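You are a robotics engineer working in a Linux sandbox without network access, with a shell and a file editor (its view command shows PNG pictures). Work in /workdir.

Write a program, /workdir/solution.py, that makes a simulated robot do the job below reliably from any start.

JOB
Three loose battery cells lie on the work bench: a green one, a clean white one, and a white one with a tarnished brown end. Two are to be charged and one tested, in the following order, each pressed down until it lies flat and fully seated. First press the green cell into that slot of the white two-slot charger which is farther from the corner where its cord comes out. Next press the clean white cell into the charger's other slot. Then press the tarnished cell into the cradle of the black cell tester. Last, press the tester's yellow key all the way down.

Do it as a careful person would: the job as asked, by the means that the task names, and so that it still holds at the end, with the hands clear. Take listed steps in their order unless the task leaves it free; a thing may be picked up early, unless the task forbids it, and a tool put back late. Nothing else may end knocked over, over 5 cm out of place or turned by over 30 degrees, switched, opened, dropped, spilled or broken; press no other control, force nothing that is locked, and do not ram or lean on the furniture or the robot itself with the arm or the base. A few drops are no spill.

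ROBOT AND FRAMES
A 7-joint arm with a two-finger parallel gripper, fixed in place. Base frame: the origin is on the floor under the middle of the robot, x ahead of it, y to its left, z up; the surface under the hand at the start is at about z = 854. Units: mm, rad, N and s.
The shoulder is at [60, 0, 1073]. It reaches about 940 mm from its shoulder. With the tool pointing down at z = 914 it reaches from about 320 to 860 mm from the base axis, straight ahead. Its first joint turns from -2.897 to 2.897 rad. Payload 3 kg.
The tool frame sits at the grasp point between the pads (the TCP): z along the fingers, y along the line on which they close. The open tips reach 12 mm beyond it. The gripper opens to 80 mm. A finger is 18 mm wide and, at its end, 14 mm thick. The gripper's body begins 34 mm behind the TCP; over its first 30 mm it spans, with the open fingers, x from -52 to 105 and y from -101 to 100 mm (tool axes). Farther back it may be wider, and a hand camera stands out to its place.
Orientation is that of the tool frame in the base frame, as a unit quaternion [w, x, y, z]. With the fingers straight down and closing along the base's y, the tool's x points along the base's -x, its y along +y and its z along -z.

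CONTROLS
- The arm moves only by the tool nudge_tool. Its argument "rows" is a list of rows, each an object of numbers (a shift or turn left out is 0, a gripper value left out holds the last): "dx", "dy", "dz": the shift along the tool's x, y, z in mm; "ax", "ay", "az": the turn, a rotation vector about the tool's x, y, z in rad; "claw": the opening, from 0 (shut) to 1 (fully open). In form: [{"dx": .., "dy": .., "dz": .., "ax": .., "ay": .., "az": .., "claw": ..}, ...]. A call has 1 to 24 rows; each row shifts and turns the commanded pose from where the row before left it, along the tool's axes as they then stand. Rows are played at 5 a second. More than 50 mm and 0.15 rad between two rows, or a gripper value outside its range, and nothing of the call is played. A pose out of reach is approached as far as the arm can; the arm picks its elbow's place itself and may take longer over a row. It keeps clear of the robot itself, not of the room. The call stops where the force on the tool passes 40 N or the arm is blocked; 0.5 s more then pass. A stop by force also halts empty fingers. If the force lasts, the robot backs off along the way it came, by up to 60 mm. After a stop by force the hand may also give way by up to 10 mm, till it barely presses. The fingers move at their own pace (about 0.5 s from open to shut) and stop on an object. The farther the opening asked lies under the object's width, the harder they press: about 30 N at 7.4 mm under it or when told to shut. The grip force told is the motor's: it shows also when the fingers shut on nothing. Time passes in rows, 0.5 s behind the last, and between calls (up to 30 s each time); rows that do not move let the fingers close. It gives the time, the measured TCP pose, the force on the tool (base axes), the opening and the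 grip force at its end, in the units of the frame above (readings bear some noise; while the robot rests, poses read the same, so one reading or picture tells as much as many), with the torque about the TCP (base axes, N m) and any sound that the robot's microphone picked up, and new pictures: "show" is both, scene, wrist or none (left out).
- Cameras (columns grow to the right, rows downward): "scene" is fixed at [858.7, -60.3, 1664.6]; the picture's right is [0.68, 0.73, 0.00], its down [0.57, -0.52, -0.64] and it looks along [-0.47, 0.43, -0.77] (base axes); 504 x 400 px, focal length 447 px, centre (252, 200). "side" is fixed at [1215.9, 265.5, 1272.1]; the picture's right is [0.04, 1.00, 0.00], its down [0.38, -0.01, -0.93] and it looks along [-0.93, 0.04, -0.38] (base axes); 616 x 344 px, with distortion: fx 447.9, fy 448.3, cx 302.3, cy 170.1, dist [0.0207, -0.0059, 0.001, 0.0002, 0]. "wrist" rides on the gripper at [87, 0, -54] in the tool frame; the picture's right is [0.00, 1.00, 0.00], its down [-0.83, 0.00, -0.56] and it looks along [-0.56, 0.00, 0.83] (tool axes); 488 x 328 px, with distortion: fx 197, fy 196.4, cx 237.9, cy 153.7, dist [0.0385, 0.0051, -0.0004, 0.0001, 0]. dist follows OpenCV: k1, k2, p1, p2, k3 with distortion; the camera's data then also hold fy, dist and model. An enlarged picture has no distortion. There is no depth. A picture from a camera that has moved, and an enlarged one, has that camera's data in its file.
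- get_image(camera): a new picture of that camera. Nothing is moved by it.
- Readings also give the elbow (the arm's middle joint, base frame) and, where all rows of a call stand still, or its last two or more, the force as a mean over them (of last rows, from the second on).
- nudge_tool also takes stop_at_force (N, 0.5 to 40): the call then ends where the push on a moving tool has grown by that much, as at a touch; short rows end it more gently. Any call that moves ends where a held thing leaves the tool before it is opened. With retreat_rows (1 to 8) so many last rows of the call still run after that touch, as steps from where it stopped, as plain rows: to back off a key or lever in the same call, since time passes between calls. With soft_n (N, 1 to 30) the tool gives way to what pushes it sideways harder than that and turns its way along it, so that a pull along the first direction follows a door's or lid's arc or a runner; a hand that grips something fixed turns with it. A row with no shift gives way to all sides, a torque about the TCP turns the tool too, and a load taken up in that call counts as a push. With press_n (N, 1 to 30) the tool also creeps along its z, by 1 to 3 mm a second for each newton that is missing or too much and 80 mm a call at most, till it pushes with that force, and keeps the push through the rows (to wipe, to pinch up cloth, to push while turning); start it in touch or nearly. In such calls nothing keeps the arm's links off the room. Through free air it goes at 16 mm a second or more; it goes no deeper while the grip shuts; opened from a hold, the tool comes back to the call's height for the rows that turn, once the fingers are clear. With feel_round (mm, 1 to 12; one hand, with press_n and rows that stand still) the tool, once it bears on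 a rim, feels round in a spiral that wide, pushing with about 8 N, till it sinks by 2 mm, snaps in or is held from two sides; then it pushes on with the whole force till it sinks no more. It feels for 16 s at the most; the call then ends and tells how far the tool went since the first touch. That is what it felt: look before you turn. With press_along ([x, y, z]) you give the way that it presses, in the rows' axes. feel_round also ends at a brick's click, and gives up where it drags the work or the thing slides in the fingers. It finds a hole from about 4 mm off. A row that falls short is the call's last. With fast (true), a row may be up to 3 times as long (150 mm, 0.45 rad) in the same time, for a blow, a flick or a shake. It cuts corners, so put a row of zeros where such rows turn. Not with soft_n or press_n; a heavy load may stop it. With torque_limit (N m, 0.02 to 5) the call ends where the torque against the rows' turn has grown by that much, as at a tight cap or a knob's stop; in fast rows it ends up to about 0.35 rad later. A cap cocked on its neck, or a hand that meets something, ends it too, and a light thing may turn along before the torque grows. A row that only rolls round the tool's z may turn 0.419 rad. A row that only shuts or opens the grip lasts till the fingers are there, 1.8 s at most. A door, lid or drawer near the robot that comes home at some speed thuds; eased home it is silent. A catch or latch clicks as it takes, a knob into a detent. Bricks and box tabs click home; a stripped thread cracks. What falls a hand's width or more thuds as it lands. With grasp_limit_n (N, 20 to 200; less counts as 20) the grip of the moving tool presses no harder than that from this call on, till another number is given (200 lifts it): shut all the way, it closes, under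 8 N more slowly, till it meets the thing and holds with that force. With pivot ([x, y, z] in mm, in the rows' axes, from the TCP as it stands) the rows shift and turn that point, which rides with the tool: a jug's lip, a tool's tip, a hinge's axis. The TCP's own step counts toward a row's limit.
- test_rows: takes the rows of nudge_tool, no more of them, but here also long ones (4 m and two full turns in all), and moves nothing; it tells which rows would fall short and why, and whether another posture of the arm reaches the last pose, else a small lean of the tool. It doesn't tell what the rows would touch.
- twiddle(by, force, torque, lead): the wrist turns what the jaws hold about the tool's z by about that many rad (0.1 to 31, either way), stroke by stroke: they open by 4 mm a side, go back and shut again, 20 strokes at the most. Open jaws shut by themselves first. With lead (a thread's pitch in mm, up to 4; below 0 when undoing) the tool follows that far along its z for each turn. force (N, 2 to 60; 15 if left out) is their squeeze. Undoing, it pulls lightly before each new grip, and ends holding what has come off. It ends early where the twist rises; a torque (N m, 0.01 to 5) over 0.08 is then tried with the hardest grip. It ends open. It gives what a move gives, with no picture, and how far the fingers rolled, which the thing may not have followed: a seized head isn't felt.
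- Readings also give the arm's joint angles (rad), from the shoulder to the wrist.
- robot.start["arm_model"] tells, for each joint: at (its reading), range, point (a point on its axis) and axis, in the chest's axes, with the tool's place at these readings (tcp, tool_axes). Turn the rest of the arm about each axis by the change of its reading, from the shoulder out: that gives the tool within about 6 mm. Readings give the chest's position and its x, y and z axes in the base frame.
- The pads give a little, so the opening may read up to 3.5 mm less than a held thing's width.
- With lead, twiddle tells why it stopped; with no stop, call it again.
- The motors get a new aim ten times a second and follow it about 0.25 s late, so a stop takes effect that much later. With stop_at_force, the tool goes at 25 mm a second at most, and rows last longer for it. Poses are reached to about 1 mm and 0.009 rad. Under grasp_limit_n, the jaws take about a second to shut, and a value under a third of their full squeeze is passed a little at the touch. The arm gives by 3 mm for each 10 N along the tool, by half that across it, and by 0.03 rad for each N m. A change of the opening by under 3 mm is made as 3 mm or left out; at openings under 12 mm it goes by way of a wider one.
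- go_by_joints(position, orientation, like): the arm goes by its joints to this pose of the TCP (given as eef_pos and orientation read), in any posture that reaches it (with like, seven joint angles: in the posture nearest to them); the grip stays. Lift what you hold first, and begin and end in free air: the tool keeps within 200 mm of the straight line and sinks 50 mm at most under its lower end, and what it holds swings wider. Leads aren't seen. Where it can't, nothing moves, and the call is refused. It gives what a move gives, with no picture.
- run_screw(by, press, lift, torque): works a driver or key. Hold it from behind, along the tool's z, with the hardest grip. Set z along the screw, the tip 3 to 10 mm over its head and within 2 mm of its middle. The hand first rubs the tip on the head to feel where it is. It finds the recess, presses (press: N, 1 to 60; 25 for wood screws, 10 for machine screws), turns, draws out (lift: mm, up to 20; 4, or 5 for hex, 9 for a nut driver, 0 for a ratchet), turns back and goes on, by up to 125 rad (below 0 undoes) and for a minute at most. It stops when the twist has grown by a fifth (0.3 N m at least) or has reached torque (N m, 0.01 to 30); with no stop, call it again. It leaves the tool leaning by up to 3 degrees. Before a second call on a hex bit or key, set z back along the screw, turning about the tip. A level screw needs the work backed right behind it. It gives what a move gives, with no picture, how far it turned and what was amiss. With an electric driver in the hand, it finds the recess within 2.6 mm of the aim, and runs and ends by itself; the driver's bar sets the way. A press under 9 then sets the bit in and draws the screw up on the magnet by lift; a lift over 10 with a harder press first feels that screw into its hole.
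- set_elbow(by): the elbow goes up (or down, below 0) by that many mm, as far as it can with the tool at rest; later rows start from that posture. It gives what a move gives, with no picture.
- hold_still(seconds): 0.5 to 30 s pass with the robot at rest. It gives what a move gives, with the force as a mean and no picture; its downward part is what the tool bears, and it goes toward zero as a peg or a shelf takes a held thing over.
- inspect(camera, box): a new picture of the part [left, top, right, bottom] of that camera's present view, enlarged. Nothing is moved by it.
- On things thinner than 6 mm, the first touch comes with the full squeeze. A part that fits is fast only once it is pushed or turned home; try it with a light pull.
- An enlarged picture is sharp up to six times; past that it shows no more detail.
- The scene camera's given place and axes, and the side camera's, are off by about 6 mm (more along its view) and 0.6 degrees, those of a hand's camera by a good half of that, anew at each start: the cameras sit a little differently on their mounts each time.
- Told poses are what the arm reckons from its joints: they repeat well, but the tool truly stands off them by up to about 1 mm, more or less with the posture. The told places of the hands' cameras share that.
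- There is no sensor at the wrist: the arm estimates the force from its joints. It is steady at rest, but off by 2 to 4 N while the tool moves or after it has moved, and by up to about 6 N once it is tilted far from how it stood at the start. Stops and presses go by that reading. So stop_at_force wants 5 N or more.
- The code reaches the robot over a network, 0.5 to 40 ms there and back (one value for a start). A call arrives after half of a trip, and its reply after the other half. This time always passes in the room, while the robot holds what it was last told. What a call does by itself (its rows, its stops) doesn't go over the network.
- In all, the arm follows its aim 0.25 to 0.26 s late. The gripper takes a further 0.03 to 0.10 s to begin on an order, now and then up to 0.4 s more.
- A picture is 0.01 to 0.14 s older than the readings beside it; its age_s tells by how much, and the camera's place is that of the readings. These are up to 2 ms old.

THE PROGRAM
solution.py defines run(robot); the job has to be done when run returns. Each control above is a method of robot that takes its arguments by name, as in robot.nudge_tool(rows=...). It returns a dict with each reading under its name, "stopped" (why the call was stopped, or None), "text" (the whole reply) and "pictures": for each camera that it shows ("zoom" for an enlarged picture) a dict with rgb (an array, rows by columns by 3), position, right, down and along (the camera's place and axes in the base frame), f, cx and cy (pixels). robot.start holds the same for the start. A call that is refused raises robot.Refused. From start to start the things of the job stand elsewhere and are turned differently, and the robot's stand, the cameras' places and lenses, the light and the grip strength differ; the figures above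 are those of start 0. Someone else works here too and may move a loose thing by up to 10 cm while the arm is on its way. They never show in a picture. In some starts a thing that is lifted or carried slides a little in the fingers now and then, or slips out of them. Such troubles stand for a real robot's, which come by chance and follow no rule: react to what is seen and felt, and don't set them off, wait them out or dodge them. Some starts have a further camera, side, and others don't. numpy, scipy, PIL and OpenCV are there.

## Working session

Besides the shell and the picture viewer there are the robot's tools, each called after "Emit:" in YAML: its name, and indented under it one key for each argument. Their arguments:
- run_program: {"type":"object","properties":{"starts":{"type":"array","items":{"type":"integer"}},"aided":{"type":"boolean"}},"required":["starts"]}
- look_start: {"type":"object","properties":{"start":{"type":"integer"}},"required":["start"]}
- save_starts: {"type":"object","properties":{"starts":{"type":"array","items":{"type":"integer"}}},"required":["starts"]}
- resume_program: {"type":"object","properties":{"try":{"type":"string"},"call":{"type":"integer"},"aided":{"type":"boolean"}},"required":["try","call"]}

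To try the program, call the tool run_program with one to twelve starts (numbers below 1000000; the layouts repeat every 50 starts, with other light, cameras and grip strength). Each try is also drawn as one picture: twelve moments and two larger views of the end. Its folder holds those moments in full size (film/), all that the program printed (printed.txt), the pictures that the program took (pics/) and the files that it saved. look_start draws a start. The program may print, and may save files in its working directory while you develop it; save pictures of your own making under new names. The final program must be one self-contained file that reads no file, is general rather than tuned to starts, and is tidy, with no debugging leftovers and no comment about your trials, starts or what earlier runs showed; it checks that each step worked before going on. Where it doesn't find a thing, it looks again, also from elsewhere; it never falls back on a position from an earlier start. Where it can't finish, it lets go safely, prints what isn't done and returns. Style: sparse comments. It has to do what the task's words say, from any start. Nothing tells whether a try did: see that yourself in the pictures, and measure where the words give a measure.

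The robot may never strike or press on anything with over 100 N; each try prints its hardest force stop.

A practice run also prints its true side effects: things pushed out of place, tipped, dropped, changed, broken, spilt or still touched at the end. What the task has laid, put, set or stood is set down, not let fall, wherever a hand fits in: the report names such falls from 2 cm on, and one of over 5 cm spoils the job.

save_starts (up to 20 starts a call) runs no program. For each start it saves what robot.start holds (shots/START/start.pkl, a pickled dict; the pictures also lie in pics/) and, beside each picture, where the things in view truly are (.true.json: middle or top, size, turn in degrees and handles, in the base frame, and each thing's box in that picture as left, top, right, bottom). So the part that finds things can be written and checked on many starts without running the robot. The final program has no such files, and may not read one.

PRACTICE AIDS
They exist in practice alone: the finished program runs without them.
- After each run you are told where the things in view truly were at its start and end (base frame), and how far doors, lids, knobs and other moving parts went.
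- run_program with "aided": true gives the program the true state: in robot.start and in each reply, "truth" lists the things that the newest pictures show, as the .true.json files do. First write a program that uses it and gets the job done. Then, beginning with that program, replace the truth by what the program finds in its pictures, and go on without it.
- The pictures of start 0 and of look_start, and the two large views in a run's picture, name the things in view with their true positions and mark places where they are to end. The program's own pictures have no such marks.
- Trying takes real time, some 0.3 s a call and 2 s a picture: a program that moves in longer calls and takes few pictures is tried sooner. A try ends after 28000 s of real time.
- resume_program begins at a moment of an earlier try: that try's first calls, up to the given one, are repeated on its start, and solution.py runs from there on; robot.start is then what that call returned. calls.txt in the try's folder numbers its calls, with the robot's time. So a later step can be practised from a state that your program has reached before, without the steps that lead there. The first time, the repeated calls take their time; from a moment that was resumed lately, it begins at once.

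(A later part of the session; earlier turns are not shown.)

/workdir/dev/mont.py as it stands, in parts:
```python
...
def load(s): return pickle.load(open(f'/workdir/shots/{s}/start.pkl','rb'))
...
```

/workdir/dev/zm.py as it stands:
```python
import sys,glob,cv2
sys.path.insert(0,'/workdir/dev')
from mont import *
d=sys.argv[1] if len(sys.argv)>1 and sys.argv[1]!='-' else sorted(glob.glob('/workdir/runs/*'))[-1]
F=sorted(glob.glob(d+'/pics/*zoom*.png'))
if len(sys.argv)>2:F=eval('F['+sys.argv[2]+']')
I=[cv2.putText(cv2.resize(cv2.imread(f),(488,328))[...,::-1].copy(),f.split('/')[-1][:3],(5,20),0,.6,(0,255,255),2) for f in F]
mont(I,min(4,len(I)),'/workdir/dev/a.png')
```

View /workdir/start0/pics/000_scene.png

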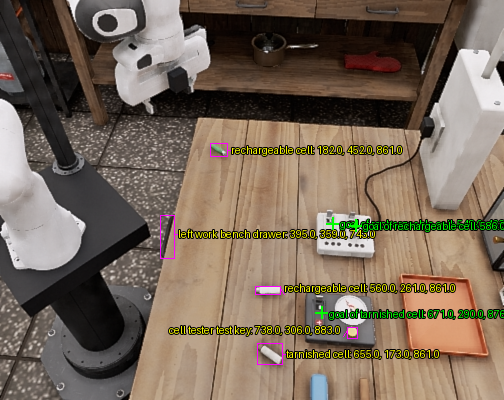

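Emit:
run_program:
  starts: [8,9,10,11,12,13]
  aided: true

```text
start 8: the program ran to its end; ended at 204 s after 215 calls; force stops 0; side effects: none; picture: runs/008_start8/film.png
truly, at the start (base frame, mm): rechargeable cell middle [229.0, 419.0, 865.0], turned -165.0 degrees; front charger bay top [475.0, 440.0, 884.0], turned -51.0 degrees; rechargeable cell middle [319.0, 266.0, 865.0], turned 11.0 degrees; back charger bay top [513.0, 472.0, 884.0], turned -51.0 degrees; tarnished cell middle [446.0, -15.0, 865.0], turned 82.0 degrees; tester cradle top [588.0, 261.0, 880.0], turned -51.0 degrees; cell tester test key middle [655.0, 274.0, 887.0], slid to -0.0 (shut 0.0, open 5.0); cell tester middle [619.0, 287.0, 878.0], turned -51.0 degrees; cell charger middle [508.0, 454.0, 880.0], turned -51.0 degrees; stick lighter trigger middle [711.0, 110.0, 887.0], slid to -0.0 (shut 0.0, open 5.0); stick lighter middle [727.0, 91.0, 869.0], turned -51.0 degrees
truly, at the end (base frame, mm): rechargeable cell middle [473.0, 441.0, 891.0], turned -51.0 degrees; front charger bay top [473.0, 440.0, 884.0], turned -51.0 degrees; rechargeable cell middle [512.0, 473.0, 891.0], turned -50.0 degrees; back charger bay top [512.0, 472.0, 884.0], turned -51.0 degrees; tarnished cell middle [588.0, 263.0, 887.0], turned -50.0 degrees; tester cradle top [587.0, 262.0, 880.0], turned -51.0 degrees; cell tester test key middle [655.0, 275.0, 887.0], slid to -0.0 (shut 0.0, open 5.0); cell tester middle [618.0, 287.0, 878.0], turned -51.0 degrees; stick lighter middle [727.0, 91.0, 869.0], turned -51.0 degrees; stick lighter trigger middle [711.0, 110.0, 887.0], slid to -0.0 (shut 0.0, open 5.0); candle snuffer middle [791.0, 139.0, 874.0], turned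 -51.0 degrees; cell tray middle [755.0, 436.0, 866.0], turned -51.0 degrees; cell charger middle [506.0, 455.0, 880.0], turned -51.0 degrees; wind-up lamp crank middle [919.0, 157.0, 913.0], turned to -0.0 degrees (shut 0.0, open 360.0); lantern door middle [855.0, 513.0, 949.0], turned to 0.0 degrees (shut 0.0, open 120.0); wind-up lamp middle [1004.0, 226.0, 1000.0], turned -51.0 degrees
truly, parts that move: cell tester test key slides from 0 (shut) to 5 (open) mm: -0 at the start, -0 to 5 on the way, -0 at the end; stick lighter trigger slides from 0 (shut) to 5 (open) mm: -0 at the start, -0 to -0 on the way, -0 at the end; lantern door turns from 0 (shut) to 120 (open) degrees: 0 at the start, 0 to 0 on the way, 0 at the end; lantern door turns from 0 (shut) to 120 (open) degrees: 0 at the start, 0 to 0 on the way, 0 at the end; left work bench drawer slides from 0 (shut) to 320 (open) mm: 0 at the start, 0 to 0 on the way, 0 at the end; wind-up lamp crank turns from 0 (shut) to 360 (open) degrees: -0 at the start, -0 to -0 on the way, -0 at the end; lantern door turns from 0 (shut) to 120 (open) degrees: 0 at the start, 0 to 0 on the way, 0 at the end; middle work bench drawer slides from 0 (shut) to 320 (open) mm: 0 at the start, 0 to 0 on the way, 0 at the end

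start 9: the program ran to its end; ended at 486 s after 575 calls; force stops 1, the hardest at 40 N; side effects: none; picture: runs/008_start9/film.png
truly, at the start (base frame, mm): rechargeable cell middle [506.0, 352.0, 850.0], turned 143.0 degrees; front charger bay top [495.0, 461.0, 869.0], turned -44.0 degrees; rechargeable cell middle [478.0, 287.0, 850.0], turned 12.0 degrees; back charger bay top [530.0, 497.0, 869.0], turned -44.0 degrees; tarnished cell middle [566.0, 164.0, 850.0], turned 60.0 degrees; tester cradle top [629.0, 297.0, 865.0], turned -44.0 degrees; cell tester test key middle [694.0, 317.0, 872.0], slid to -0.0 (shut 0.0, open 5.0)
truly, at the end (base frame, mm): rechargeable cell middle [497.0, 463.0, 876.0], turned -44.0 degrees; front charger bay top [497.0, 462.0, 869.0], turned -44.0 degrees; rechargeable cell middle [532.0, 499.0, 876.0], turned -44.0 degrees; back charger bay top [531.0, 498.0, 869.0], turned -44.0 degrees; tarnished cell middle [629.0, 298.0, 872.0], turned -44.0 degrees; tester cradle top [628.0, 297.0, 865.0], turned -44.0 degrees; cell tester test key middle [694.0, 317.0, 873.0], slid to -0.0 (shut 0.0, open 5.0); cell tester middle [656.0, 326.0, 863.0], turned -44.0 degrees; stick lighter middle [787.0, 144.0, 854.0], turned -44.0 degrees; stick lighter trigger middle [769.0, 162.0, 872.0], slid to -0.0 (shut 0.0, open 5.0); candle snuffer middle [845.0, 200.0, 860.0], turned -44.0 degrees; cell tray middle [774.0, 491.0, 851.0], turned -44.0 degrees; cell charger middle [528.0, 481.0, 865.0], turned -44.0 degrees; wind-up lamp crank middle [970.0, 233.0, 899.0], turned to -0.0 degrees (shut 0.0, open 360.0); lantern door middle [864.0, 579.0, 934.0], turned to 0.0 degrees (shut 0.0, open 120.0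); wind-up lamp middle [1046.0, 312.0, 986.0], turned -44.0 degrees
truly, parts that move: cell tester test key slides from 0 (shut) to 5 (open) mm: -0 at the start, -0 to 5 on the way, -0 at the end; lantern door turns from 0 (shut) to 120 (open) degrees: 0 at the start, 0 to 0 on the way, 0 at the end; lantern door turns from 0 (shut) to 120 (open) degrees: 0 at the start, 0 to 0 on the way, 0 at the end; left work bench drawer slides from 0 (shut) to 320 (open) mm: 0 at the start, 0 to 0 on the way, 0 at the end; stick lighter trigger slides from 0 (shut) to 5 (open) mm: -0 at the start, -0 to -0 on the way, -0 at the end; wind-up lamp crank turns from 0 (shut) to 360 (open) degrees: -0 at the start, -0 to -0 on the way, -0 at the end; lantern door turns from 0 (shut) to 120 (open) degrees: 0 at the start, 0 to 0 on the way, 0 at the end; middle work bench drawer slides from 0 (shut) to 320 (open) mm: 0 at the start, 0 to 0 on the way, 0 at the end

start 10: the program ran to its end; ended at 215 s after 225 calls; force stops 0; side effects: none; picture: runs/008_start10/film.png
truly, at the start (base frame, mm): rechargeable cell middle [457.0, 551.0, 851.0], turned 37.0 degrees; front charger bay top [545.0, 413.0, 870.0], turned -52.0 degrees; rechargeable cell middle [397.0, 269.0, 851.0], turned 108.0 degrees; back charger bay top [584.0, 444.0, 870.0], turned -52.0 degrees; tarnished cell middle [502.0, 115.0, 851.0], turned -161.0 degrees; tester cradle top [655.0, 233.0, 866.0], turned -52.0 degrees; cell tester test key middle [723.0, 244.0, 873.0], slid to -0.0 (shut 0.0, open 5.0); cell charger middle [578.0, 427.0, 866.0], turned -52.0 degrees; left work bench drawer middle [384.0, 321.0, 733.0], slid to 0.0 (shut 0.0, open 320.0)
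truly, at the end (base frame, mm): rechargeable cell middle [545.0, 415.0, 877.0], turned -51.0 degrees; front charger bay top [544.0, 414.0, 870.0], turned -52.0 degrees; rechargeable cell middle [584.0, 445.0, 877.0], turned -52.0 degrees; back charger bay top [584.0, 445.0, 870.0], turned -52.0 degrees; tarnished cell middle [657.0, 235.0, 873.0], turned -52.0 degrees; tester cradle top [656.0, 234.0, 866.0], turned -52.0 degrees; cell tester test key middle [724.0, 245.0, 873.0], slid to -0.0 (shut 0.0, open 5.0); cell tester middle [688.0, 259.0, 864.0], turned -52.0 degrees; stick lighter middle [791.0, 60.0, 855.0], turned -52.0 degrees; stick lighter trigger middle [776.0, 80.0, 873.0], slid to -0.0 (shut 0.0, open 5.0); candle snuffer middle [856.0, 107.0, 860.0], turned -52.0 degrees; cell tray middle [825.0, 405.0, 852.0], turned -52.0 degrees; cell charger middle [578.0, 428.0, 866.0], turned -52.0 degrees; wind-up lamp crank middle [984.0, 123.0, 899.0], turned to -0.0 degrees (shut 0.0, open 360.0); lantern door middle [926.0, 480.0, 935.0], turned to 0.0 degrees (shut 0.0, open 120.0); wind-up lamp middle [1070.0, 191.0, 986.0], turned -52.0 degrees
truly, parts that move: cell tester test key slides from 0 (shut) to 5 (open) mm: -0 at the start, -0 to 5 on the way, -0 at the end; left work bench drawer slides from 0 (shut) to 320 (open) mm: 0 at the start, 0 to 0 on the way, 0 at the end; lantern door turns from 0 (shut) to 120 (open) degrees: 0 at the start, 0 to 0 on the way, 0 at the end; lantern door turns from 0 (shut) to 120 (open) degrees: 0 at the start, 0 to 0 on the way, 0 at the end; stick lighter trigger slides from 0 (shut) to 5 (open) mm: -0 at the start, -0 to -0 on the way, -0 at the end; wind-up lamp crank turns from 0 (shut) to 360 (open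) degrees: -0 at the start, -0 to -0 on the way, -0 at the end; lantern door turns from 0 (shut) to 120 (open) degrees: 0 at the start, 0 to 0 on the way, 0 at the end; middle work bench drawer slides from 0 (shut) to 320 (open) mm: 0 at the start, 0 to 0 on the way, 0 at the end

start 11: the program ran to its end; ended at 215 s after 222 calls; force stops 0; side effects: none; picture: runs/008_start11/film.png
truly, at the start (base frame, mm): rechargeable cell middle [111.0, 607.0, 859.0], turned -139.0 degrees; front charger bay top [393.0, 531.0, 878.0], turned -38.0 degrees; rechargeable cell middle [383.0, 391.0, 859.0], turned 153.0 degrees; back charger bay top [424.0, 571.0, 878.0], turned -38.0 degrees; tarnished cell middle [517.0, 167.0, 859.0], turned -168.0 degrees; tester cradle top [542.0, 382.0, 874.0], turned -38.0 degrees; cell tester test key middle [605.0, 408.0, 881.0], slid to -0.0 (shut 0.0, open 5.0)
truly, at the end (base frame, mm): rechargeable cell middle [396.0, 534.0, 885.0], turned -38.0 degrees; front charger bay top [395.0, 534.0, 878.0], turned -38.0 degrees; rechargeable cell middle [426.0, 573.0, 884.0], turned -38.0 degrees; back charger bay top [426.0, 573.0, 878.0], turned -38.0 degrees; tarnished cell middle [542.0, 383.0, 881.0], turned -38.0 degrees; tester cradle top [542.0, 382.0, 874.0], turned -38.0 degrees; cell tester test key middle [605.0, 408.0, 881.0], slid to -0.0 (shut 0.0, open 5.0); cell tester middle [566.0, 413.0, 872.0], turned -38.0 degrees; stick lighter middle [714.0, 245.0, 863.0], turned -38.0 degrees; stick lighter trigger middle [695.0, 261.0, 881.0], slid to -0.0 (shut 0.0, open 5.0); candle snuffer middle [767.0, 306.0, 868.0], turned -38.0 degrees; cell tray middle [667.0, 588.0, 860.0], turned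 -38.0 degrees; cell charger middle [425.0, 555.0, 874.0], turned -38.0 degrees; wind-up lamp crank middle [888.0, 351.0, 907.0], turned to -0.0 degrees (shut 0.0, open 360.0); lantern door middle [748.0, 685.0, 943.0], turned to 0.0 degrees (shut 0.0, open 120.0); wind-up lamp middle [955.0, 437.0, 994.0], turned -38.0 degrees
truly, parts that move: cell tester test key slides from 0 (shut) to 5 (open) mm: -0 at the start, -0 to 5 on the way, -0 at the end; lantern door turns from 0 (shut) to 120 (open) degrees: 0 at the start, 0 to 0 on the way, 0 at the end; lantern door turns from 0 (shut) to 120 (open) degrees: 0 at the start, 0 to 0 on the way, 0 at the end; left work bench drawer slides from 0 (shut) to 320 (open) mm: 0 at the start, 0 to 0 on the way, 0 at the end; stick lighter trigger slides from 0 (shut) to 5 (open) mm: -0 at the start, -0 to -0 on the way, -0 at the end; wind-up lamp crank turns from 0 (shut) to 360 (open) degrees: -0 at the start, -0 to -0 on the way, -0 at the end; lantern door turns from 0 (shut) to 120 (open) degrees: 0 at the start, 0 to 0 on the way, 0 at the end; middle work bench drawer slides from 0 (shut) to 320 (open) mm: 0 at the start, 0 to 0 on the way, 0 at the end

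start 12: the program ran to its end; ended at 208 s after 226 calls; force stops 0; side effects: none; picture: runs/008_start12/film.png
truly, at the start (base frame, mm): rechargeable cell middle [438.0, 546.0, 864.0], turned 82.0 degrees; front charger bay top [477.0, 458.0, 883.0], turned -44.0 degrees; rechargeable cell middle [357.0, 200.0, 864.0], turned 159.0 degrees; back charger bay top [512.0, 494.0, 883.0], turned -44.0 degrees; tarnished cell middle [644.0, 170.0, 864.0], turned -2.0 degrees; tester cradle top [611.0, 294.0, 879.0], turned -44.0 degrees; cell tester test key middle [677.0, 314.0, 886.0], slid to -0.0 (shut 0.0, open 5.0)
truly, at the end (base frame, mm): rechargeable cell middle [481.0, 461.0, 890.0], turned -44.0 degrees; front charger bay top [479.0, 459.0, 883.0], turned -44.0 degrees; rechargeable cell middle [514.0, 496.0, 890.0], turned -43.0 degrees; back charger bay top [514.0, 495.0, 883.0], turned -44.0 degrees; tarnished cell middle [614.0, 297.0, 886.0], turned -44.0 degrees; tester cradle top [614.0, 296.0, 879.0], turned -44.0 degrees; cell tester test key middle [679.0, 317.0, 886.0], slid to -0.0 (shut 0.0, open 5.0); cell tester middle [642.0, 325.0, 877.0], turned -44.0 degrees; stick lighter middle [770.0, 142.0, 868.0], turned -44.0 degrees; stick lighter trigger middle [752.0, 159.0, 886.0], slid to -0.0 (shut 0.0, open 5.0); candle snuffer middle [828.0, 197.0, 873.0], turned -44.0 degrees; cell tray middle [756.0, 488.0, 865.0], turned -44.0 degrees; cell charger middle [511.0, 477.0, 879.0], turned -44.0 degrees; wind-up lamp crank middle [952.0, 230.0, 913.0], turned to -0.0 degrees (shut 0.0, open 360.0); wind-up lamp middle [1028.0, 309.0, 1000.0], turned -44.0 degrees; walnut middle [928.0, 50.0, 877.0], turned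 -134.0 degrees
truly, parts that move: cell tester test key slides from 0 (shut) to 5 (open) mm: -0 at the start, -0 to 5 on the way, -0 at the end; lantern door turns from 0 (shut) to 120 (open) degrees: 0 at the start, 0 to 0 on the way, 0 at the end; lantern door turns from 0 (shut) to 120 (open) degrees: 0 at the start, 0 to 0 on the way, 0 at the end; left work bench drawer slides from 0 (shut) to 320 (open) mm: 0 at the start, 0 to 0 on the way, 0 at the end; stick lighter trigger slides from 0 (shut) to 5 (open) mm: -0 at the start, -0 to -0 on the way, -0 at the end; wind-up lamp crank turns from 0 (shut) to 360 (open) degrees: -0 at the start, -0 to -0 on the way, -0 at the end; lantern door turns from 0 (shut) to 120 (open) degrees: 0 at the start, 0 to 0 on the way, 0 at the end; middle work bench drawer slides from 0 (shut) to 320 (open) mm: 0 at the start, 0 to 0 on the way, 0 at the end

start 13: the program ran to its end; ended at 499 s after 602 calls; force stops 1, the hardest at 40 N; side effects: none; picture: runs/008_start13/film.png
truly, at the start (base frame, mm): rechargeable cell middle [383.0, 292.0, 867.0], turned -95.0 degrees; front charger bay top [500.0, 473.0, 886.0], turned -48.0 degrees; rechargeable cell middle [434.0, 190.0, 867.0], turned -133.0 degrees; back charger bay top [538.0, 506.0, 886.0], turned -48.0 degrees; tarnished cell middle [503.0, 115.0, 867.0], turned 177.0 degrees; tester cradle top [621.0, 299.0, 882.0], turned -48.0 degrees; cell tester test key middle [688.0, 314.0, 889.0], slid to -0.0 (shut 0.0, open 5.0)
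truly, at the end (base frame, mm): rechargeable cell middle [502.0, 474.0, 893.0], turned -48.0 degrees; front charger bay top [501.0, 473.0, 886.0], turned -49.0 degrees; rechargeable cell middle [539.0, 507.0, 893.0], turned -48.0 degrees; back charger bay top [538.0, 506.0, 886.0], turned -49.0 degrees; tarnished cell middle [623.0, 299.0, 889.0], turned -48.0 degrees; tester cradle top [622.0, 298.0, 882.0], turned -48.0 degrees; cell tester test key middle [689.0, 314.0, 889.0], slid to -0.0 (shut 0.0, open 5.0); cell tester middle [652.0, 325.0, 880.0], turned -48.0 degrees; stick lighter middle [767.0, 134.0, 871.0], turned -48.0 degrees; stick lighter trigger middle [750.0, 153.0, 889.0], slid to -0.0 (shut 0.0, open 5.0); candle snuffer middle [829.0, 185.0, 876.0], turned -48.0 degrees; cell tray middle [781.0, 481.0, 868.0], turned -48.0 degrees; cell charger middle [533.0, 489.0, 882.0], turned -49.0 degrees; wind-up lamp crank middle [956.0, 208.0, 915.0], turned to -0.0 degrees (shut 0.0, open 360.0); lantern door middle [877.0, 561.0, 951.0], turned to 0.0 degrees (shut 0.0, open 120.0); wind-up lamp middle [1038.0, 281.0, 1002.0], turned -48.0 degrees
truly, parts that move: cell tester test key slides from 0 (shut) to 5 (open) mm: -0 at the start, -0 to 5 on the way, -0 at the end; lantern door turns from 0 (shut) to 120 (open) degrees: 0 at the start, 0 to 0 on the way, 0 at the end; lantern door turns from 0 (shut) to 120 (open) degrees: 0 at the start, 0 to 0 on the way, 0 at the end; left work bench drawer slides from 0 (shut) to 320 (open) mm: 0 at the start, 0 to 0 on the way, 0 at the end; stick lighter trigger slides from 0 (shut) to 5 (open) mm: -0 at the start, -0 to -0 on the way, -0 at the end; wind-up lamp crank turns from 0 (shut) to 360 (open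) degrees: -0 at the start, -0 to -0 on the way, -0 at the end; lantern door turns from 0 (shut) to 120 (open) degrees: 0 at the start, 0 to 0 on the way, 0 at the end; middle work bench drawer slides from 0 (shut) to 320 (open) mm: 0 at the start, 0 to 0 on the way, 0 at the end
```

```bash
cd /workdir && for s in 8 9 10 11 12 13; do echo == $s; grep -n -E "SETBACK|heights|^key|!!" runs/008_start$s/log.txt | cut -c1-260 | head -20; done; grep -h " test " runs/008_start*/log.txt | cut -d' ' -f2- | sort | uniq -c | sort -rn | head
```

```text
== 8
88:heights 5.503123112557978 13.003123112557978
140:heights 5.403123112557955 13.203123112558023
196:heights 5.603123112558 13.203123112558023
205:211 press_key/press/shift 199.1 [654.0, 275.8, 899.8] [-0.5, -2.2, 6.3] 0.0 28.2 cell [ 31.4 -59.7  12.7] t1 !! ['heard: click']
209:key -5.796876887441977
== 9
88:92 insert/press/shift 85.9 [494.9, 460.9, 895.3] [-0.7, -1.4, 3.3] 0.0 0.2 cell [-0.6 -2.3 19.3] t1 !! ['stopped in row 2: the force on the tool passed its limit at 40 N (the readings are from after the stop); the commanded pose is now the measured one']
89:SETBACK stopped in row 2: the force on the tool passed its limit at 40 N (the readings are from after the stop); the commanded pose is now the measured one
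224:SETBACK the green cell was not found
338:SETBACK the green cell was not found
456:SETBACK the green cell was not found
506:heights 5.53398634706557 13.03398634706557
560:heights 5.333986347065524 13.333986347065524
569:570 press_key/press/shift 480.5 [694.0, 316.9, 886.1] [-1.1, -0.1, 4.0] 0.0 16.4 cell [ 33.6 -58.8  14.1] t0 !! ['heard: click']
574:key -5.666013652934476
== 10
88:heights 5.6836912559342405 13.18369125593424
143:heights 5.583691255934218 13.383691255934286
198:heights 5.6836912559342405 13.383691255934286
210:216 press_key/press/shift 205.7 [722.2, 244.8, 887.0] [0.1, 1.9, 6.7] 0.0 18.0 cell [-33.2  57.   13.9] t0 !! ['heard: click']
219:key -5.8163087440657595
== 11
89:heights 5.419329459746313 13.219329459746268
145:heights 5.519329459746336 13.119329459746359
203:heights 5.219329459746268 13.31932945974629
212:218 press_key/press/shift 210.5 [605.7, 408.2, 894.0] [-0.9, -0.6, 5.1] 0.0 24.1 cell [-33.6  60.1  12.9] t1 !! ['heard: click']
216:key -5.780670540253732
== 12
94:heights 5.743625774591328 13.343625774591237
149:heights 5.643625774591305 13.543625774591282
207:heights 5.643625774591305 13.343625774591237
216:222 press_key/press/shift 203.2 [676.3, 314.8, 899.8] [2.2, -1.0, 5.5] 0.0 24.7 cell [ 32.1 -56.6  13.8] t1 !! ['heard: click']
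220:key -5.256374225408672
== 13
85:heights 5.495906669650912 13.395906669651003
142:heights 5.595906669650935 13.195906669650958
198:204 insert/press/shift 187.6 [621.4, 298.1, 907.8] [0.6, -1.4, 2.7] 0.0 0.1 cell [ 1.2 -1.1 18.8] t1 !! ['stopped in row 2: the force on the tool passed its limit at 40 N (the readings are from after the stop); the commanded pose is now the measured one']
199:SETBACK stopped in row 2: the force on the tool passed its limit at 40 N (the readings are from after the stop); the commanded pose is now the measured one
332:SETBACK the tarnished cell was not found
464:SETBACK the tarnished cell was not found
592:SETBACK the tarnished cell was not found
597:596 press_key/press/shift 492.0 [688.3, 313.9, 902.0] [1.1, -0.9, 2.8] 0.0 16.3 cell [-55.7  39.3  13.1] t1 !! ['heard: click']
603:key -5.804093330349042
    298 test every row is in reach
      1 test would fall short: row 6 (row 6: the arm is stretched; short by 7.0 mm and 0.0 rad; no clear posture reaches the last pose from here; it does with the tool turned by [0.332, -0.367, 0.157] rad about the base axes)
      1 test would fall short: row 5, 6 (row 5: the arm is stretched; short by 20.0 mm and 0.017 rad; no clear posture reaches the last pose from here; it does with the tool turned by [0.471, -0.192, 0.105] rad about the base axes)
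```

```bash
cd /workdir && sed -n 45,90p runs/008_start9/log.txt | cut -c1-220; echo; sed -n 178,199p runs/008_start13/log.txt | cut -c1-220; echo; sed -n 68,94p runs/008_start12/log.txt | cut -c1-220
```

```text
47 test every row is in reach
48 insert/pick/travel/move 43.2 [505.4, 351.4, 916.5] [-1.5, -0.8, -0.3] 79.9 0.0 cell [-0.3  0.8 66.5] t0 
49 insert/pick/look 44.2 [505.5, 351.4, 916.6] [-1.3, -0.6, -0.2] 79.9 0.1 cell [-0.2  0.7 66.6] t0 
  > spot_cells [(0.5320530533790588, Frame(origin=array([510.84, 346.38, 850.77]), yaw=2.4434609413146973))]
51 insert/pick/settle/move 45.3 [505.3, 351.9, 881.0] [-0.5, 0.0, 0.5] 20.5 0.1 cell [-0.5  0.6 31. ] t0 
52 insert/pick/settle/move 46.0 [506.1, 351.0, 881.3] [-1.0, 0.2, 1.3] 20.5 0.0 cell [ 0.7  0.9 31.3] t0 
53 insert/pick/move 47.5 [505.3, 351.6, 859.1] [-1.0, -0.3, -0.1] 20.5 0.0 cell [-0.3  0.7  9.1] t0 
54 insert/pick/press/shift 48.4 [505.5, 351.7, 858.2] [-0.3, -1.0, 0.2] 20.5 0.1 cell [-0.2  0.5  8.2] t0 
55 insert/pick/press/shift 49.3 [505.3, 351.6, 856.1] [-0.2, 0.4, 0.2] 20.5 0.1 cell [-0.3  0.7  6.1] t0 
56 insert/pick/press/shift 50.2 [505.4, 351.7, 855.6] [0.0, 0.4, 1.4] 20.5 0.4 cell [-0.3  0.6  5.6] t0 
57 insert/pick/press/shift 51.1 [505.4, 351.8, 855.6] [-0.7, -0.1, 4.7] 20.9 0.9 cell [-0.4  0.5  5.6] t0 
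58 insert/pick/press/shift 52.0 [505.3, 351.7, 855.6] [0.0, 0.4, 0.5] 20.5 0.1 cell [-0.4  0.6  5.6] t0 
59 insert/pick/shift 52.7 [505.3, 351.6, 856.5] [0.8, 0.3, 0.2] 20.5 0.1 cell [-0.3  0.7  6.5] t0 
60 insert/pick/grip 53.8 [505.3, 351.5, 856.4] [0.7, 0.5, 0.5] 13.3 20.9 cell [-0.3  0.8  6.4] t1 
61 insert/pick/look 54.8 [505.3, 351.5, 856.4] [0.8, 0.4, 0.5] 13.3 20.5 cell [-0.3  0.8  6.4] t1 
63 insert/carry/move 56.2 [505.5, 351.6, 911.3] [-0.5, 0.5, 0.2] 13.3 21.3 cell [-0.2  0.6  6.3] t0 
64 insert/carry/move 61.5 [470.0, 483.8, 931.5] [1.4, 0.2, 0.2] 13.3 21.1 cell [-0.9 -0.8  5.5] t0 
65 insert/carry/move 62.2 [469.6, 484.3, 931.9] [0.5, -1.4, -1.2] 13.3 20.9 cell [-0.2 -0.8  5.9] t0 
66 insert/refresh/look 63.2 [469.6, 484.4, 932.0] [0.4, -1.6, -1.2] 13.3 21.5 cell [-0.2 -0.7  6. ] t0 
  > measure_slot Frame(origin=array([494.71, 460.63, 869.77]), yaw=np.float64(-0.7687336655619453))
68 insert/settle/move 64.5 [494.3, 461.7, 907.6] [0.4, 0.9, 0.3] 13.3 21.0 cell [-0.5 -0.   5.6] t0 
69 insert/settle/move 65.2 [495.0, 460.9, 907.5] [-0.2, 0.3, 1.2] 13.3 20.8 cell [-0.1 -0.1  5.5] t0 
70 insert/look 66.2 [495.0, 460.9, 907.5] [-0.2, 0.3, 1.3] 13.3 20.5 cell [-0.1 -0.1  5.5] t0 
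72 insert/move 67.6 [495.0, 460.7, 900.1] [0.1, 0.6, 0.7] 13.3 20.5 cell [-0.2 -0.2  6.1] t0 
73 insert/press/shift 68.5 [495.3, 460.5, 896.1] [0.2, 0.1, 0.5] 13.3 20.5 cell [-0.5 -0.1  6.1] t0 
74 insert/press/shift 69.4 [495.3, 460.6, 893.4] [-0.3, -0.4, 2.4] 13.3 21.2 cell [-0.5 -0.1  6.4] t0 
75 insert/press/shift 70.3 [495.1, 460.7, 893.4] [0.7, -0.9, 10.2] 13.3 21.3 cell [-0.3 -0.1  6.4] t0 
76 insert/press/shift 71.2 [495.2, 461.0, 889.6] [0.0, -1.3, 12.4] 13.3 20.5 cell [-0.8 -0.5  5.6] t0 
77 insert/press/shift 72.1 [495.2, 461.0, 887.3] [1.5, -0.4, 14.5] 13.3 20.7 cell [-0.8 -0.5  6.3] t0 
78 insert/press/shift 73.0 [495.2, 461.0, 887.2] [-1.2, -1.5, 23.3] 13.3 21.3 cell [-0.8 -0.5  6.2] t0 
79 insert/press/shift 73.9 [494.6, 460.8, 887.2] [1.1, 0.1, 0.6] 13.3 21.1 cell [ 0.2 -0.4  6.2] t0 
80 insert/grip 75.0 [494.5, 461.0, 887.3] [0.4, 0.5, 0.2] 22.3 0.0 cell [-0.3 -2.5  6.3] t0 
81 insert/rise/shift 75.9 [494.8, 460.1, 910.9] [-0.5, 0.8, -0.1] 22.3 0.0 cell [-1.1 -2.9 29.9] t0 
82 insert/grip 77.0 [494.6, 460.5, 911.0] [-0.6, 0.6, 0.4] 0.0 16.0 cell [-0.7 -2.8 30. ] t0 
83 insert/settle/move 77.8 [495.6, 461.1, 908.1] [-0.3, -0.2, 0.3] 0.0 15.6 cell [-1.  -1.7 27.1] t0 
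84 insert/settle/move 78.5 [494.8, 460.7, 908.2] [-0.1, 0.3, -0.4] 0.0 15.7 cell [-0.7 -2.5 27.2] t0 
85 insert/press/shift 79.4 [494.9, 460.5, 904.0] [-0.7, -0.3, 0.5] 0.0 16.0 cell [-0.9 -2.6 23. ] t0 
86 insert/press/shift 80.3 [494.8, 461.0, 899.9] [-0.3, 0.6, 2.5] 0.0 15.6 cell [-0.5 -2.3 18.9] t0 
87 insert/press/shift 81.2 [494.6, 461.3, 899.9] [-2.1, -2.7, 9.3] 0.0 15.9 cell [-0.2 -2.2 18.9] t1 
88 insert/press/shift 82.1 [494.6, 460.9, 897.7] [-0.2, -0.1, 12.2] 0.0 15.8 cell [-0.4 -2.4 18.7] t2 
89 insert/press/shift 83.0 [494.8, 460.9, 895.1] [-1.2, -0.2, 15.7] 0.0 15.4 cell [-0.5 -2.2 19.1] t2 
90 insert/press/shift 83.9 [494.8, 460.9, 895.1] [-3.5, -2.9, 24.2] 0.0 16.2 cell [-0.6 -2.2 19.1] t2 
91 insert/press/shift 84.8 [494.7, 460.9, 895.0] [-2.8, -2.8, 29.9] 0.0 15.5 cell [-0.5 -2.2 19. ] t2 
92 insert/press/shift 85.9 [494.9, 460.9, 895.3] [-0.7, -1.4, 3.3] 0.0 0.2 cell [-0.6 -2.3 19.3] t1 !! ['stopped in row 2: the force on the tool passed its limit at 40 N (the readings are from after the stop); the comman
SETBACK stopped in row 2: the force on the tool passed its limit at 40 N (the readings are from after the stop); the commanded pose is now the measured one
93 insert/pick/find_cell/hover/rise/shift 86.8 [494.5, 461.2, 918.4] [0.3, -0.4, -0.1] 0.0 0.0 cell [-0.1 -2.3 42.4] t1 

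184 insert/move 169.0 [621.0, 298.6, 912.1] [0.0, 0.2, -1.6] 13.0 23.6 cell [0.4 0.4 6.1] t0 
185 insert/press/shift 169.9 [621.3, 298.2, 907.9] [0.1, 0.2, -0.1] 13.0 24.5 cell [-0.1  0.4  5.9] t0 
186 insert/press/shift 170.8 [621.0, 298.6, 906.1] [-0.6, 1.0, 4.4] 13.0 24.1 cell [0.4 0.4 6.1] t0 
187 insert/press/shift 171.8 [621.4, 298.8, 904.4] [-1.4, 0.1, 10.3] 13.0 23.8 cell [ 0.2 -0.6  6.4] t0 
188 insert/press/shift 172.7 [621.4, 299.2, 901.0] [-0.5, 1.6, 10.2] 13.0 23.8 cell [ 0.5 -0.3  6. ] t1 
189 insert/press/shift 173.6 [621.5, 299.2, 899.7] [-1.8, 0.2, 16.5] 13.0 23.9 cell [ 0.5 -0.2  5.7] t1 
190 insert/press/shift 174.6 [621.5, 299.2, 899.7] [-1.5, 0.4, 24.5] 13.2 24.0 cell [ 0.5 -0.2  6.7] t1 
191 insert/press/shift 175.5 [621.5, 299.2, 899.7] [0.0, 1.7, 28.1] 13.0 23.7 cell [ 0.5 -0.2  6.7] t1 
192 insert/press/shift 176.4 [622.2, 298.6, 900.0] [0.3, 1.5, 1.7] 13.0 24.4 cell [ 1.  -0.2  7. ] t0 
193 insert/grip 177.5 [622.2, 298.4, 900.1] [0.8, 0.7, 1.6] 22.0 0.0 cell [0.2 0.4 6.1] t0 
194 insert/rise/shift 178.4 [622.1, 298.5, 922.8] [1.6, -1.1, 1.7] 22.0 0.1 cell [ 0.3  0.4 28.8] t0 
195 insert/grip 179.6 [622.0, 298.5, 922.9] [1.6, -1.0, 1.9] 0.0 18.1 cell [ 0.3  0.4 28.9] t0 
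196 insert/settle/move 180.3 [622.1, 298.6, 920.8] [0.9, -1.4, 2.7] 0.0 18.4 cell [ 0.3  0.5 26.8] t0 
197 insert/settle/move 181.0 [621.3, 297.8, 919.9] [1.5, -1.2, 1.4] 0.0 18.2 cell [ 0.3 -0.6 25.9] t0 
198 insert/press/shift 181.9 [621.2, 298.0, 916.5] [0.0, -0.9, 2.3] 0.0 17.8 cell [ 0.5 -0.6 22.5] t0 
199 insert/press/shift 182.9 [620.9, 298.2, 912.7] [-0.8, -1.5, 5.1] 0.0 18.1 cell [ 1.5 -1.4 18.7] t0 
200 insert/press/shift 183.8 [620.9, 298.3, 912.2] [-0.1, -0.8, 11.7] 0.0 17.8 cell [ 1.6 -1.3 19.2] t1 
201 insert/press/shift 184.7 [621.1, 298.2, 907.9] [0.4, -0.1, 9.5] 0.0 17.8 cell [ 0.7 -0.5 18.9] t2 
202 insert/press/shift 185.7 [621.2, 298.1, 907.6] [-2.1, -1.9, 17.1] 0.0 18.0 cell [ 1.2 -1.2 18.6] t2 
203 insert/press/shift 186.6 [621.2, 298.1, 907.6] [-4.7, -3.8, 25.5] 0.0 18.4 cell [ 1.3 -1.1 18.6] t2 
204 insert/press/shift 187.6 [621.4, 298.1, 907.8] [0.6, -1.4, 2.7] 0.0 0.1 cell [ 1.2 -1.1 18.8] t1 !! ['stopped in row 2: the force on the tool passed its limit at 40 N (the readings are from after the stop); the comma
SETBACK stopped in row 2: the force on the tool passed its limit at 40 N (the readings are from after the stop); the commanded pose is now the measured one

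72 insert/press/shift 63.7 [477.3, 458.2, 909.2] [1.9, 1.1, 1.9] 13.0 31.0 cell [0.8 0.4 6.2] t0 
73 insert/press/shift 64.6 [477.7, 457.8, 907.5] [1.4, -0.3, 4.2] 13.0 30.8 cell [ 0.6 -0.3  6.5] t0 
74 insert/press/shift 65.5 [477.8, 458.6, 905.3] [2.7, -0.3, 8.6] 13.0 30.8 cell [ 0.9 -0.3  6.3] t0 
75 insert/press/shift 66.5 [478.2, 458.9, 902.9] [4.8, -0.8, 11.4] 13.0 30.9 cell [ 0.2 -0.1  6.9] t0 
76 insert/press/shift 67.4 [478.3, 459.1, 901.7] [2.8, -0.8, 17.3] 13.0 31.4 cell [0.8 0.4 6.7] t0 
77 insert/press/shift 68.3 [478.3, 459.1, 901.7] [4.7, 0.5, 22.9] 13.0 31.2 cell [0.8 0.4 6.7] t0 
78 insert/press/shift 69.2 [478.3, 459.1, 901.7] [2.3, -1.6, 30.5] 13.0 30.9 cell [0.8 0.4 6.7] t0 
79 insert/press/shift 70.1 [479.6, 458.9, 901.5] [2.9, 0.6, 2.0] 13.0 31.2 cell [ 0.5 -0.3  6.5] t0 
80 insert/grip 71.2 [479.5, 459.0, 901.5] [2.7, 0.4, 1.6] 22.1 0.3 cell [0.2 3.9 6.5] t0 
81 insert/rise/shift 72.1 [478.7, 459.3, 925.1] [1.0, 0.0, 1.3] 22.0 0.1 cell [ 0.2  3.6 30.1] t0 
82 insert/grip 73.6 [478.6, 459.3, 925.3] [1.4, -0.4, 1.4] 0.0 24.5 cell [ 0.1  3.6 30.3] t0 
83 insert/settle/move 74.8 [478.4, 457.8, 921.3] [1.8, -0.7, 1.7] 0.0 24.1 cell [ 1.   4.9 26.3] t0 
84 insert/settle/move 75.5 [477.2, 457.5, 921.6] [1.7, -0.3, 1.0] 0.0 24.1 cell [ 0.3  5.9 26.6] t0 
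85 insert/press/shift 76.4 [477.1, 457.7, 917.5] [2.1, 0.2, 1.4] 0.0 24.1 cell [ 0.1  5.8 22.5] t0 
86 insert/press/shift 77.3 [477.2, 457.9, 914.5] [2.0, -1.1, 3.8] 0.0 24.4 cell [ 0.   5.6 19.5] t0 
87 insert/press/shift 78.2 [477.2, 457.9, 914.4] [0.8, -1.0, 12.0] 0.0 24.6 cell [ 0.   5.5 19.4] t0 
88 insert/press/shift 79.1 [477.9, 458.1, 912.2] [2.6, 0.2, 11.9] 0.0 24.7 cell [-0.3  5.5 19.2] t1 
89 insert/press/shift 80.0 [477.7, 457.9, 912.0] [1.3, -1.8, 19.3] 0.0 24.0 cell [-0.3  5.7 19.1] t1 
90 insert/press/shift 81.0 [477.6, 457.8, 911.9] [-1.3, -4.4, 27.2] 0.0 24.0 cell [-0.3  5.8 19. ] t2 
91 insert/press/shift 82.0 [477.1, 457.3, 911.2] [-2.5, -3.4, 28.8] 0.0 24.0 cell [-0.3  6.4 19.3] t4 
92 insert/press/shift 82.9 [477.4, 457.5, 909.3] [-2.7, -3.8, 29.8] 0.0 23.8 cell [-0.2  6.  19.4] t1 
93 insert/press/shift 83.8 [477.4, 457.5, 909.3] [1.7, -0.5, 31.5] 0.0 23.9 cell [-0.2  6.  19.4] t0 
94 insert/press/shift 84.7 [477.4, 457.5, 909.3] [2.0, -0.2, 31.2] 0.0 23.7 cell [-0.2  6.  19.4] t0 
95 insert/press/shift 85.6 [477.4, 457.5, 909.3] [1.4, -0.7, 33.0] 0.0 24.3 cell [-0.2  5.9 19.5] t0 
96 insert/press/shift 86.5 [477.4, 457.5, 909.3] [0.7, -1.2, 35.0] 0.0 24.5 cell [-0.2  5.9 19.5] t0 
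97 insert/press/shift 87.5 [477.6, 457.3, 909.6] [1.5, -1.6, 2.7] 0.0 23.9 cell [ 0.1  6.4 19.6] t0 
heights 5.743625774591328 13.343625774591237
```

```bash
cd /workdir && cat > dev/st.py <<'E'
import pickle,glob,sys,numpy as np,json
for d in sorted(glob.glob('/workdir/runs/%s_*'%sys.argv[1])):
    m,D=pickle.load(open(d+'/d.pkl','rb'))
    print(d, [ (t['name'],list(t)) for t in D[0]['truth']][:1] if len(sys.argv)>2 else '')
    seen=[]
    for e in D:
        for t in e['truth']:
            if 'centre' in t and ('cell' in t['name'] or 'lighter' in t['name']):
                c=np.array(t['centre'])
                if not any(n==t['name'] and np.linalg.norm(c-p)<8 for n,p in seen):
                    if np.linalg.norm(c-e['pos'])>20 and (t['name'].endswith(' cell') or any(n==t['name'] for n,p in seen)): print('   ',e['n'],t['name'][:14],c.astype(int).tolist(),end=';')
                    seen.append((t['name'],c))
    print()
E
python3 dev/st.py 008 | cut -c1-420; grep -h -E "insert/look|pick/look.* 1[23]\.[0-9] " runs/008_start*/log.txt | sed -E 's/^[0-9]+ ([a-z\/]+) .*\] ([0-9.]+ [0-9.]+ cell.*)/\1 \2/' | paste - - ; python3 -c "
import pickle
m,D=pickle.load(open('/workdir/runs/008_start8/d.pkl','rb'))
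for t in D[-1]['truth']: print(t)"
```

```text
/workdir/runs/008_start10 
    4 rechargeable c [457, 551, 851];    4 rechargeable c [397, 269, 851];    4 tarnished cell [502, 115, 851];    96 rechargeable c [546, 414, 877];    152 rechargeable c [584, 445, 877];    208 tarnished cell [658, 235, 873];
/workdir/runs/008_start11 
    4 rechargeable c [111, 607, 859];    4 rechargeable c [383, 391, 859];    4 tarnished cell [517, 167, 859];    97 rechargeable c [393, 532, 885];    154 rechargeable c [426, 573, 884];    213 tarnished cell [543, 383, 881];
/workdir/runs/008_start12 
    4 rechargeable c [438, 546, 864];    4 rechargeable c [357, 200, 864];    4 tarnished cell [644, 170, 864];    102 rechargeable c [482, 462, 890];    158 rechargeable c [514, 496, 890];    217 tarnished cell [614, 296, 886];
/workdir/runs/008_start13 
    4 rechargeable c [383, 292, 867];    4 rechargeable c [434, 190, 867];    4 tarnished cell [503, 115, 867];    93 rechargeable c [501, 473, 893];    151 rechargeable c [539, 507, 893];    209 tarnished cell [622, 298, 889];
/workdir/runs/008_start8 
    4 rechargeable c [229, 419, 865];    4 rechargeable c [319, 266, 865];    4 tarnished cell [446, -15, 865];    96 rechargeable c [474, 440, 891];    149 rechargeable c [512, 473, 891];    206 tarnished cell [588, 262, 887];
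/workdir/runs/008_start9 
    4 rechargeable c [506, 352, 850];    4 rechargeable c [478, 287, 850];    4 tarnished cell [566, 164, 850];    97 rechargeable c [496, 463, 876];    509 rechargeable c [532, 499, 876];    565 tarnished cell [629, 298, 872];
insert/pick/look 13.1 26.0 cell [-0.2 -1.1  6.5] t0 	insert/look 13.1 25.9 cell [-0.7  0.2  6.8] t0 
insert/look 80.0 0.1 cell [50.7  1.3 84.4] t3 	insert/pick/look 13.1 26.0 cell [0.1 0.2 6.5] t0 
insert/look 13.1 25.7 cell [-0.3 -0.6  7.2] t0 	insert/look 80.0 0.1 cell [52.   0.7 84.3] t1 
insert/pick/look 13.1 25.8 cell [ 0.2 -0.1  5.4] t0 	insert/look 13.1 25.9 cell [0.4 0.3 5.5] t0 
insert/look 80.0 0.1 cell [51.4 -3.6 84.9] t0 	insert/pick/look 12.9 34.9 cell [ 0.8 -0.2  6. ] t0 
insert/look 12.9 35.5 cell [0.6 0.2 6.9] t0 	insert/look 80.2 0.1 cell [50.6 -0.9 84.5] t1 
insert/pick/look 12.9 34.8 cell [1.4 0.1 6.1] t0 	insert/look 12.9 34.9 cell [0.8 0.3 6.9] t0 
insert/look 80.2 0.1 cell [50.9 -1.9 85.4] t0 	insert/pick/look 12.9 35.1 cell [ 1.2 -0.2  5.8] t0 
insert/look 12.9 35.1 cell [ 0.3 -0.3  6.4] t0 	insert/look 80.2 0.1 cell [51.1 -1.2 85. ] t1 
insert/pick/look 13.0 30.7 cell [-0.3  0.6  6.8] t0 	insert/look 13.0 30.9 cell [0.7 0.3 7. ] t0 
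insert/look 80.0 0.0 cell [50.4  6.5 84.5] t0 	insert/pick/look 13.0 30.8 cell [-0.1  0.7  6. ] t0 
insert/look 13.0 30.9 cell [-0.9  0.   5.1] t0 	insert/look 80.0 0.0 cell [50.1  0.5 85.1] t0 
insert/pick/look 13.0 30.9 cell [0.  0.2 6.9] t0 	insert/look 13.0 31.3 cell [0.3 0.6 6.2] t0 
insert/look 80.0 0.0 cell [50.4  3.2 84.3] t1 	insert/pick/look 13.0 24.2 cell [0.3 0.3 6.2] t0 
insert/look 13.0 23.6 cell [-0.3 -0.3  6.2] t0 	insert/look 80.0 0.1 cell [50.4 -0.2 84.4] t0 
insert/pick/look 13.0 23.9 cell [0.9 0.8 5.1] t0 	insert/look 13.0 24.3 cell [-0.3  0.1  4.8] t1 
insert/look 80.0 0.1 cell [49.6 -2.1 83.8] t3 	insert/pick/look 13.0 23.6 cell [1.1 0.7 6.2] t0 
insert/look 13.0 23.7 cell [0.  0.1 6.3] t0 	insert/pick/look 12.8 37.5 cell [-1.3  0.2  5.1] t0 
insert/look 12.8 37.4 cell [-0.2 -0.2  7. ] t0 	insert/look 79.6 0.0 cell [51.   0.8 84.4] t1 
insert/pick/look 12.8 38.2 cell [-0.2 -0.2  6.2] t0 	insert/look 12.8 38.0 cell [-0.9 -0.2  7.7] t1 
insert/look 79.8 0.1 cell [51.5  1.2 84.1] t2 	insert/pick/look 12.8 38.4 cell [ 0.1 -0.1  5.2] t0 
insert/look 12.6 37.7 cell [-1.5 -0.1  9.3] t1 	insert/look 80.0 0.1 cell [49.7  0.1 84.8] t1 
insert/pick/look 13.3 20.5 cell [-0.3  0.8  6.4] t1 	insert/look 13.3 20.5 cell [-0.1 -0.1  5.5] t0 
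insert/pick/look 13.3 21.5 cell [-1.5  0.6  6.7] t0 	insert/look 13.3 20.7 cell [-0.7  0.5  6.1] t0 
insert/look 79.9 0.1 cell [51.2  2.6 85.7] t2 	insert/pick/look 13.3 21.3 cell [-0.5 -0.1  5.5] t0 
insert/look 13.3 20.6 cell [0.8 0.8 5.6] t0 	insert/look 79.6 0.1 cell [51.7  1.2 85.1] t0 
{'name': 'rechargeable cell', 'centre': [473.0, 441.0, 891.0], 'size': [50.0, 14.0, 14.0], 'yaw': -51.0, 'tilt': 0, 'foot_top_z': [884.0, 898.0]}
{'name': 'front charger bay', 'top': [473.0, 440.0, 884.0], 'size': [56.0, 18.0], 'yaw': -51.0}
{'name': 'rechargeable cell', 'centre': [512.0, 473.0, 891.0], 'size': [50.0, 14.0, 14.0], 'yaw': -50.0, 'tilt': 2, 'foot_top_z': [884.0, 898.0]}
{'name': 'back charger bay', 'top': [512.0, 472.0, 884.0], 'size': [56.0, 18.0], 'yaw': -51.0}
{'name': 'tarnished cell', 'centre': [588.0, 262.0, 887.0], 'size': [50.0, 14.0, 14.0], 'yaw': -50.0, 'tilt': 1, 'foot_top_z': [880.0, 894.0]}
{'name': 'tester cradle', 'top': [587.0, 262.0, 880.0], 'size': [56.0, 18.0], 'yaw': -51.0}
{'name': 'cell tester test key', 'centre': [655.0, 274.0, 887.0], 'handles': [[655.0, 274.0, 893.0]], 'moves': 'slides', 'axis': [0.0, 0.0, -1.0], 'now': -0.0, 'shut_open': [0.0, 5.0]}
{'name': 'cell tester', 'centre': [618.0, 287.0, 878.0], 'size': [100.0, 130.0, 40.0], 'yaw': -51.0, 'tilt': 0, 'foot_top_z': [858.0, 898.0]}
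{'name': 'stick lighter', 'centre': [727.0, 91.0, 869.0], 'size': [220.0, 28.0, 22.0], 'yaw': -51.0, 'tilt': 0, 'foot_top_z': [858.0, 880.0]}
{'name': 'stick lighter trigger', 'centre': [711.0, 110.0, 887.0], 'handles': [[711.0, 110.0, 893.0]], 'moves': 'slides', 'axis': [0.0, 0.0, -1.0], 'now': -0.0, 'shut_open': [0.0, 5.0]}
{'name': 'candle snuffer', 'centre': [791.0, 139.0, 874.0], 'size': [227.0, 29.0, 33.0], 'yaw': -51.0, 'tilt': 0, 'foot_top_z': [857.0, 891.0]}
{'name': 'cell tray', 'centre': [755.0, 436.0, 866.0], 'size': [160.0, 140.0, 16.0], 'yaw': -51.0, 'tilt': 0, 'foot_top_z': [858.0, 874.0]}
{'name': 'cell charger', 'centre': [506.0, 455.0, 880.0], 'size': [100.0, 120.0, 44.0], 'yaw': -51.0, 'tilt': 0, 'foot_top_z': [858.0, 902.0]}
{'name': 'wind-up lamp crank', 'centre': [919.0, 157.0, 913.0], 'handles': [[903.0, 144.0, 898.0]], 'moves': 'turns', 'axis': [0.78, 0.63, 0.0], 'pivot': [961.0, 191.0, 953.0], 'now': -0.0, 'shut_open': [0.0, 360.0]}
{'name': 'middle work bench drawer', 'centre': [636.0, -48.0, 747.0], 'handles': [[479.0, -176.0, 763.0]], 'moves': 'slides', 'axis': [-0.78, -0.63, 0.0], 'now': 0.0, 'shut_open': [0.0, 320.0]}
{'name': 'walnut', 'centre': [873.0, -19.0, 878.0], 'size': [36.0, 29.0, 30.0], 'yaw': -141.0, 'tilt': 0, 'foot_top_z': [863.0, 893.0]}
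```

```bash
cd /workdir && python3 dev/zm.py runs/008_start12 -16:
```

```text
(no output)
```

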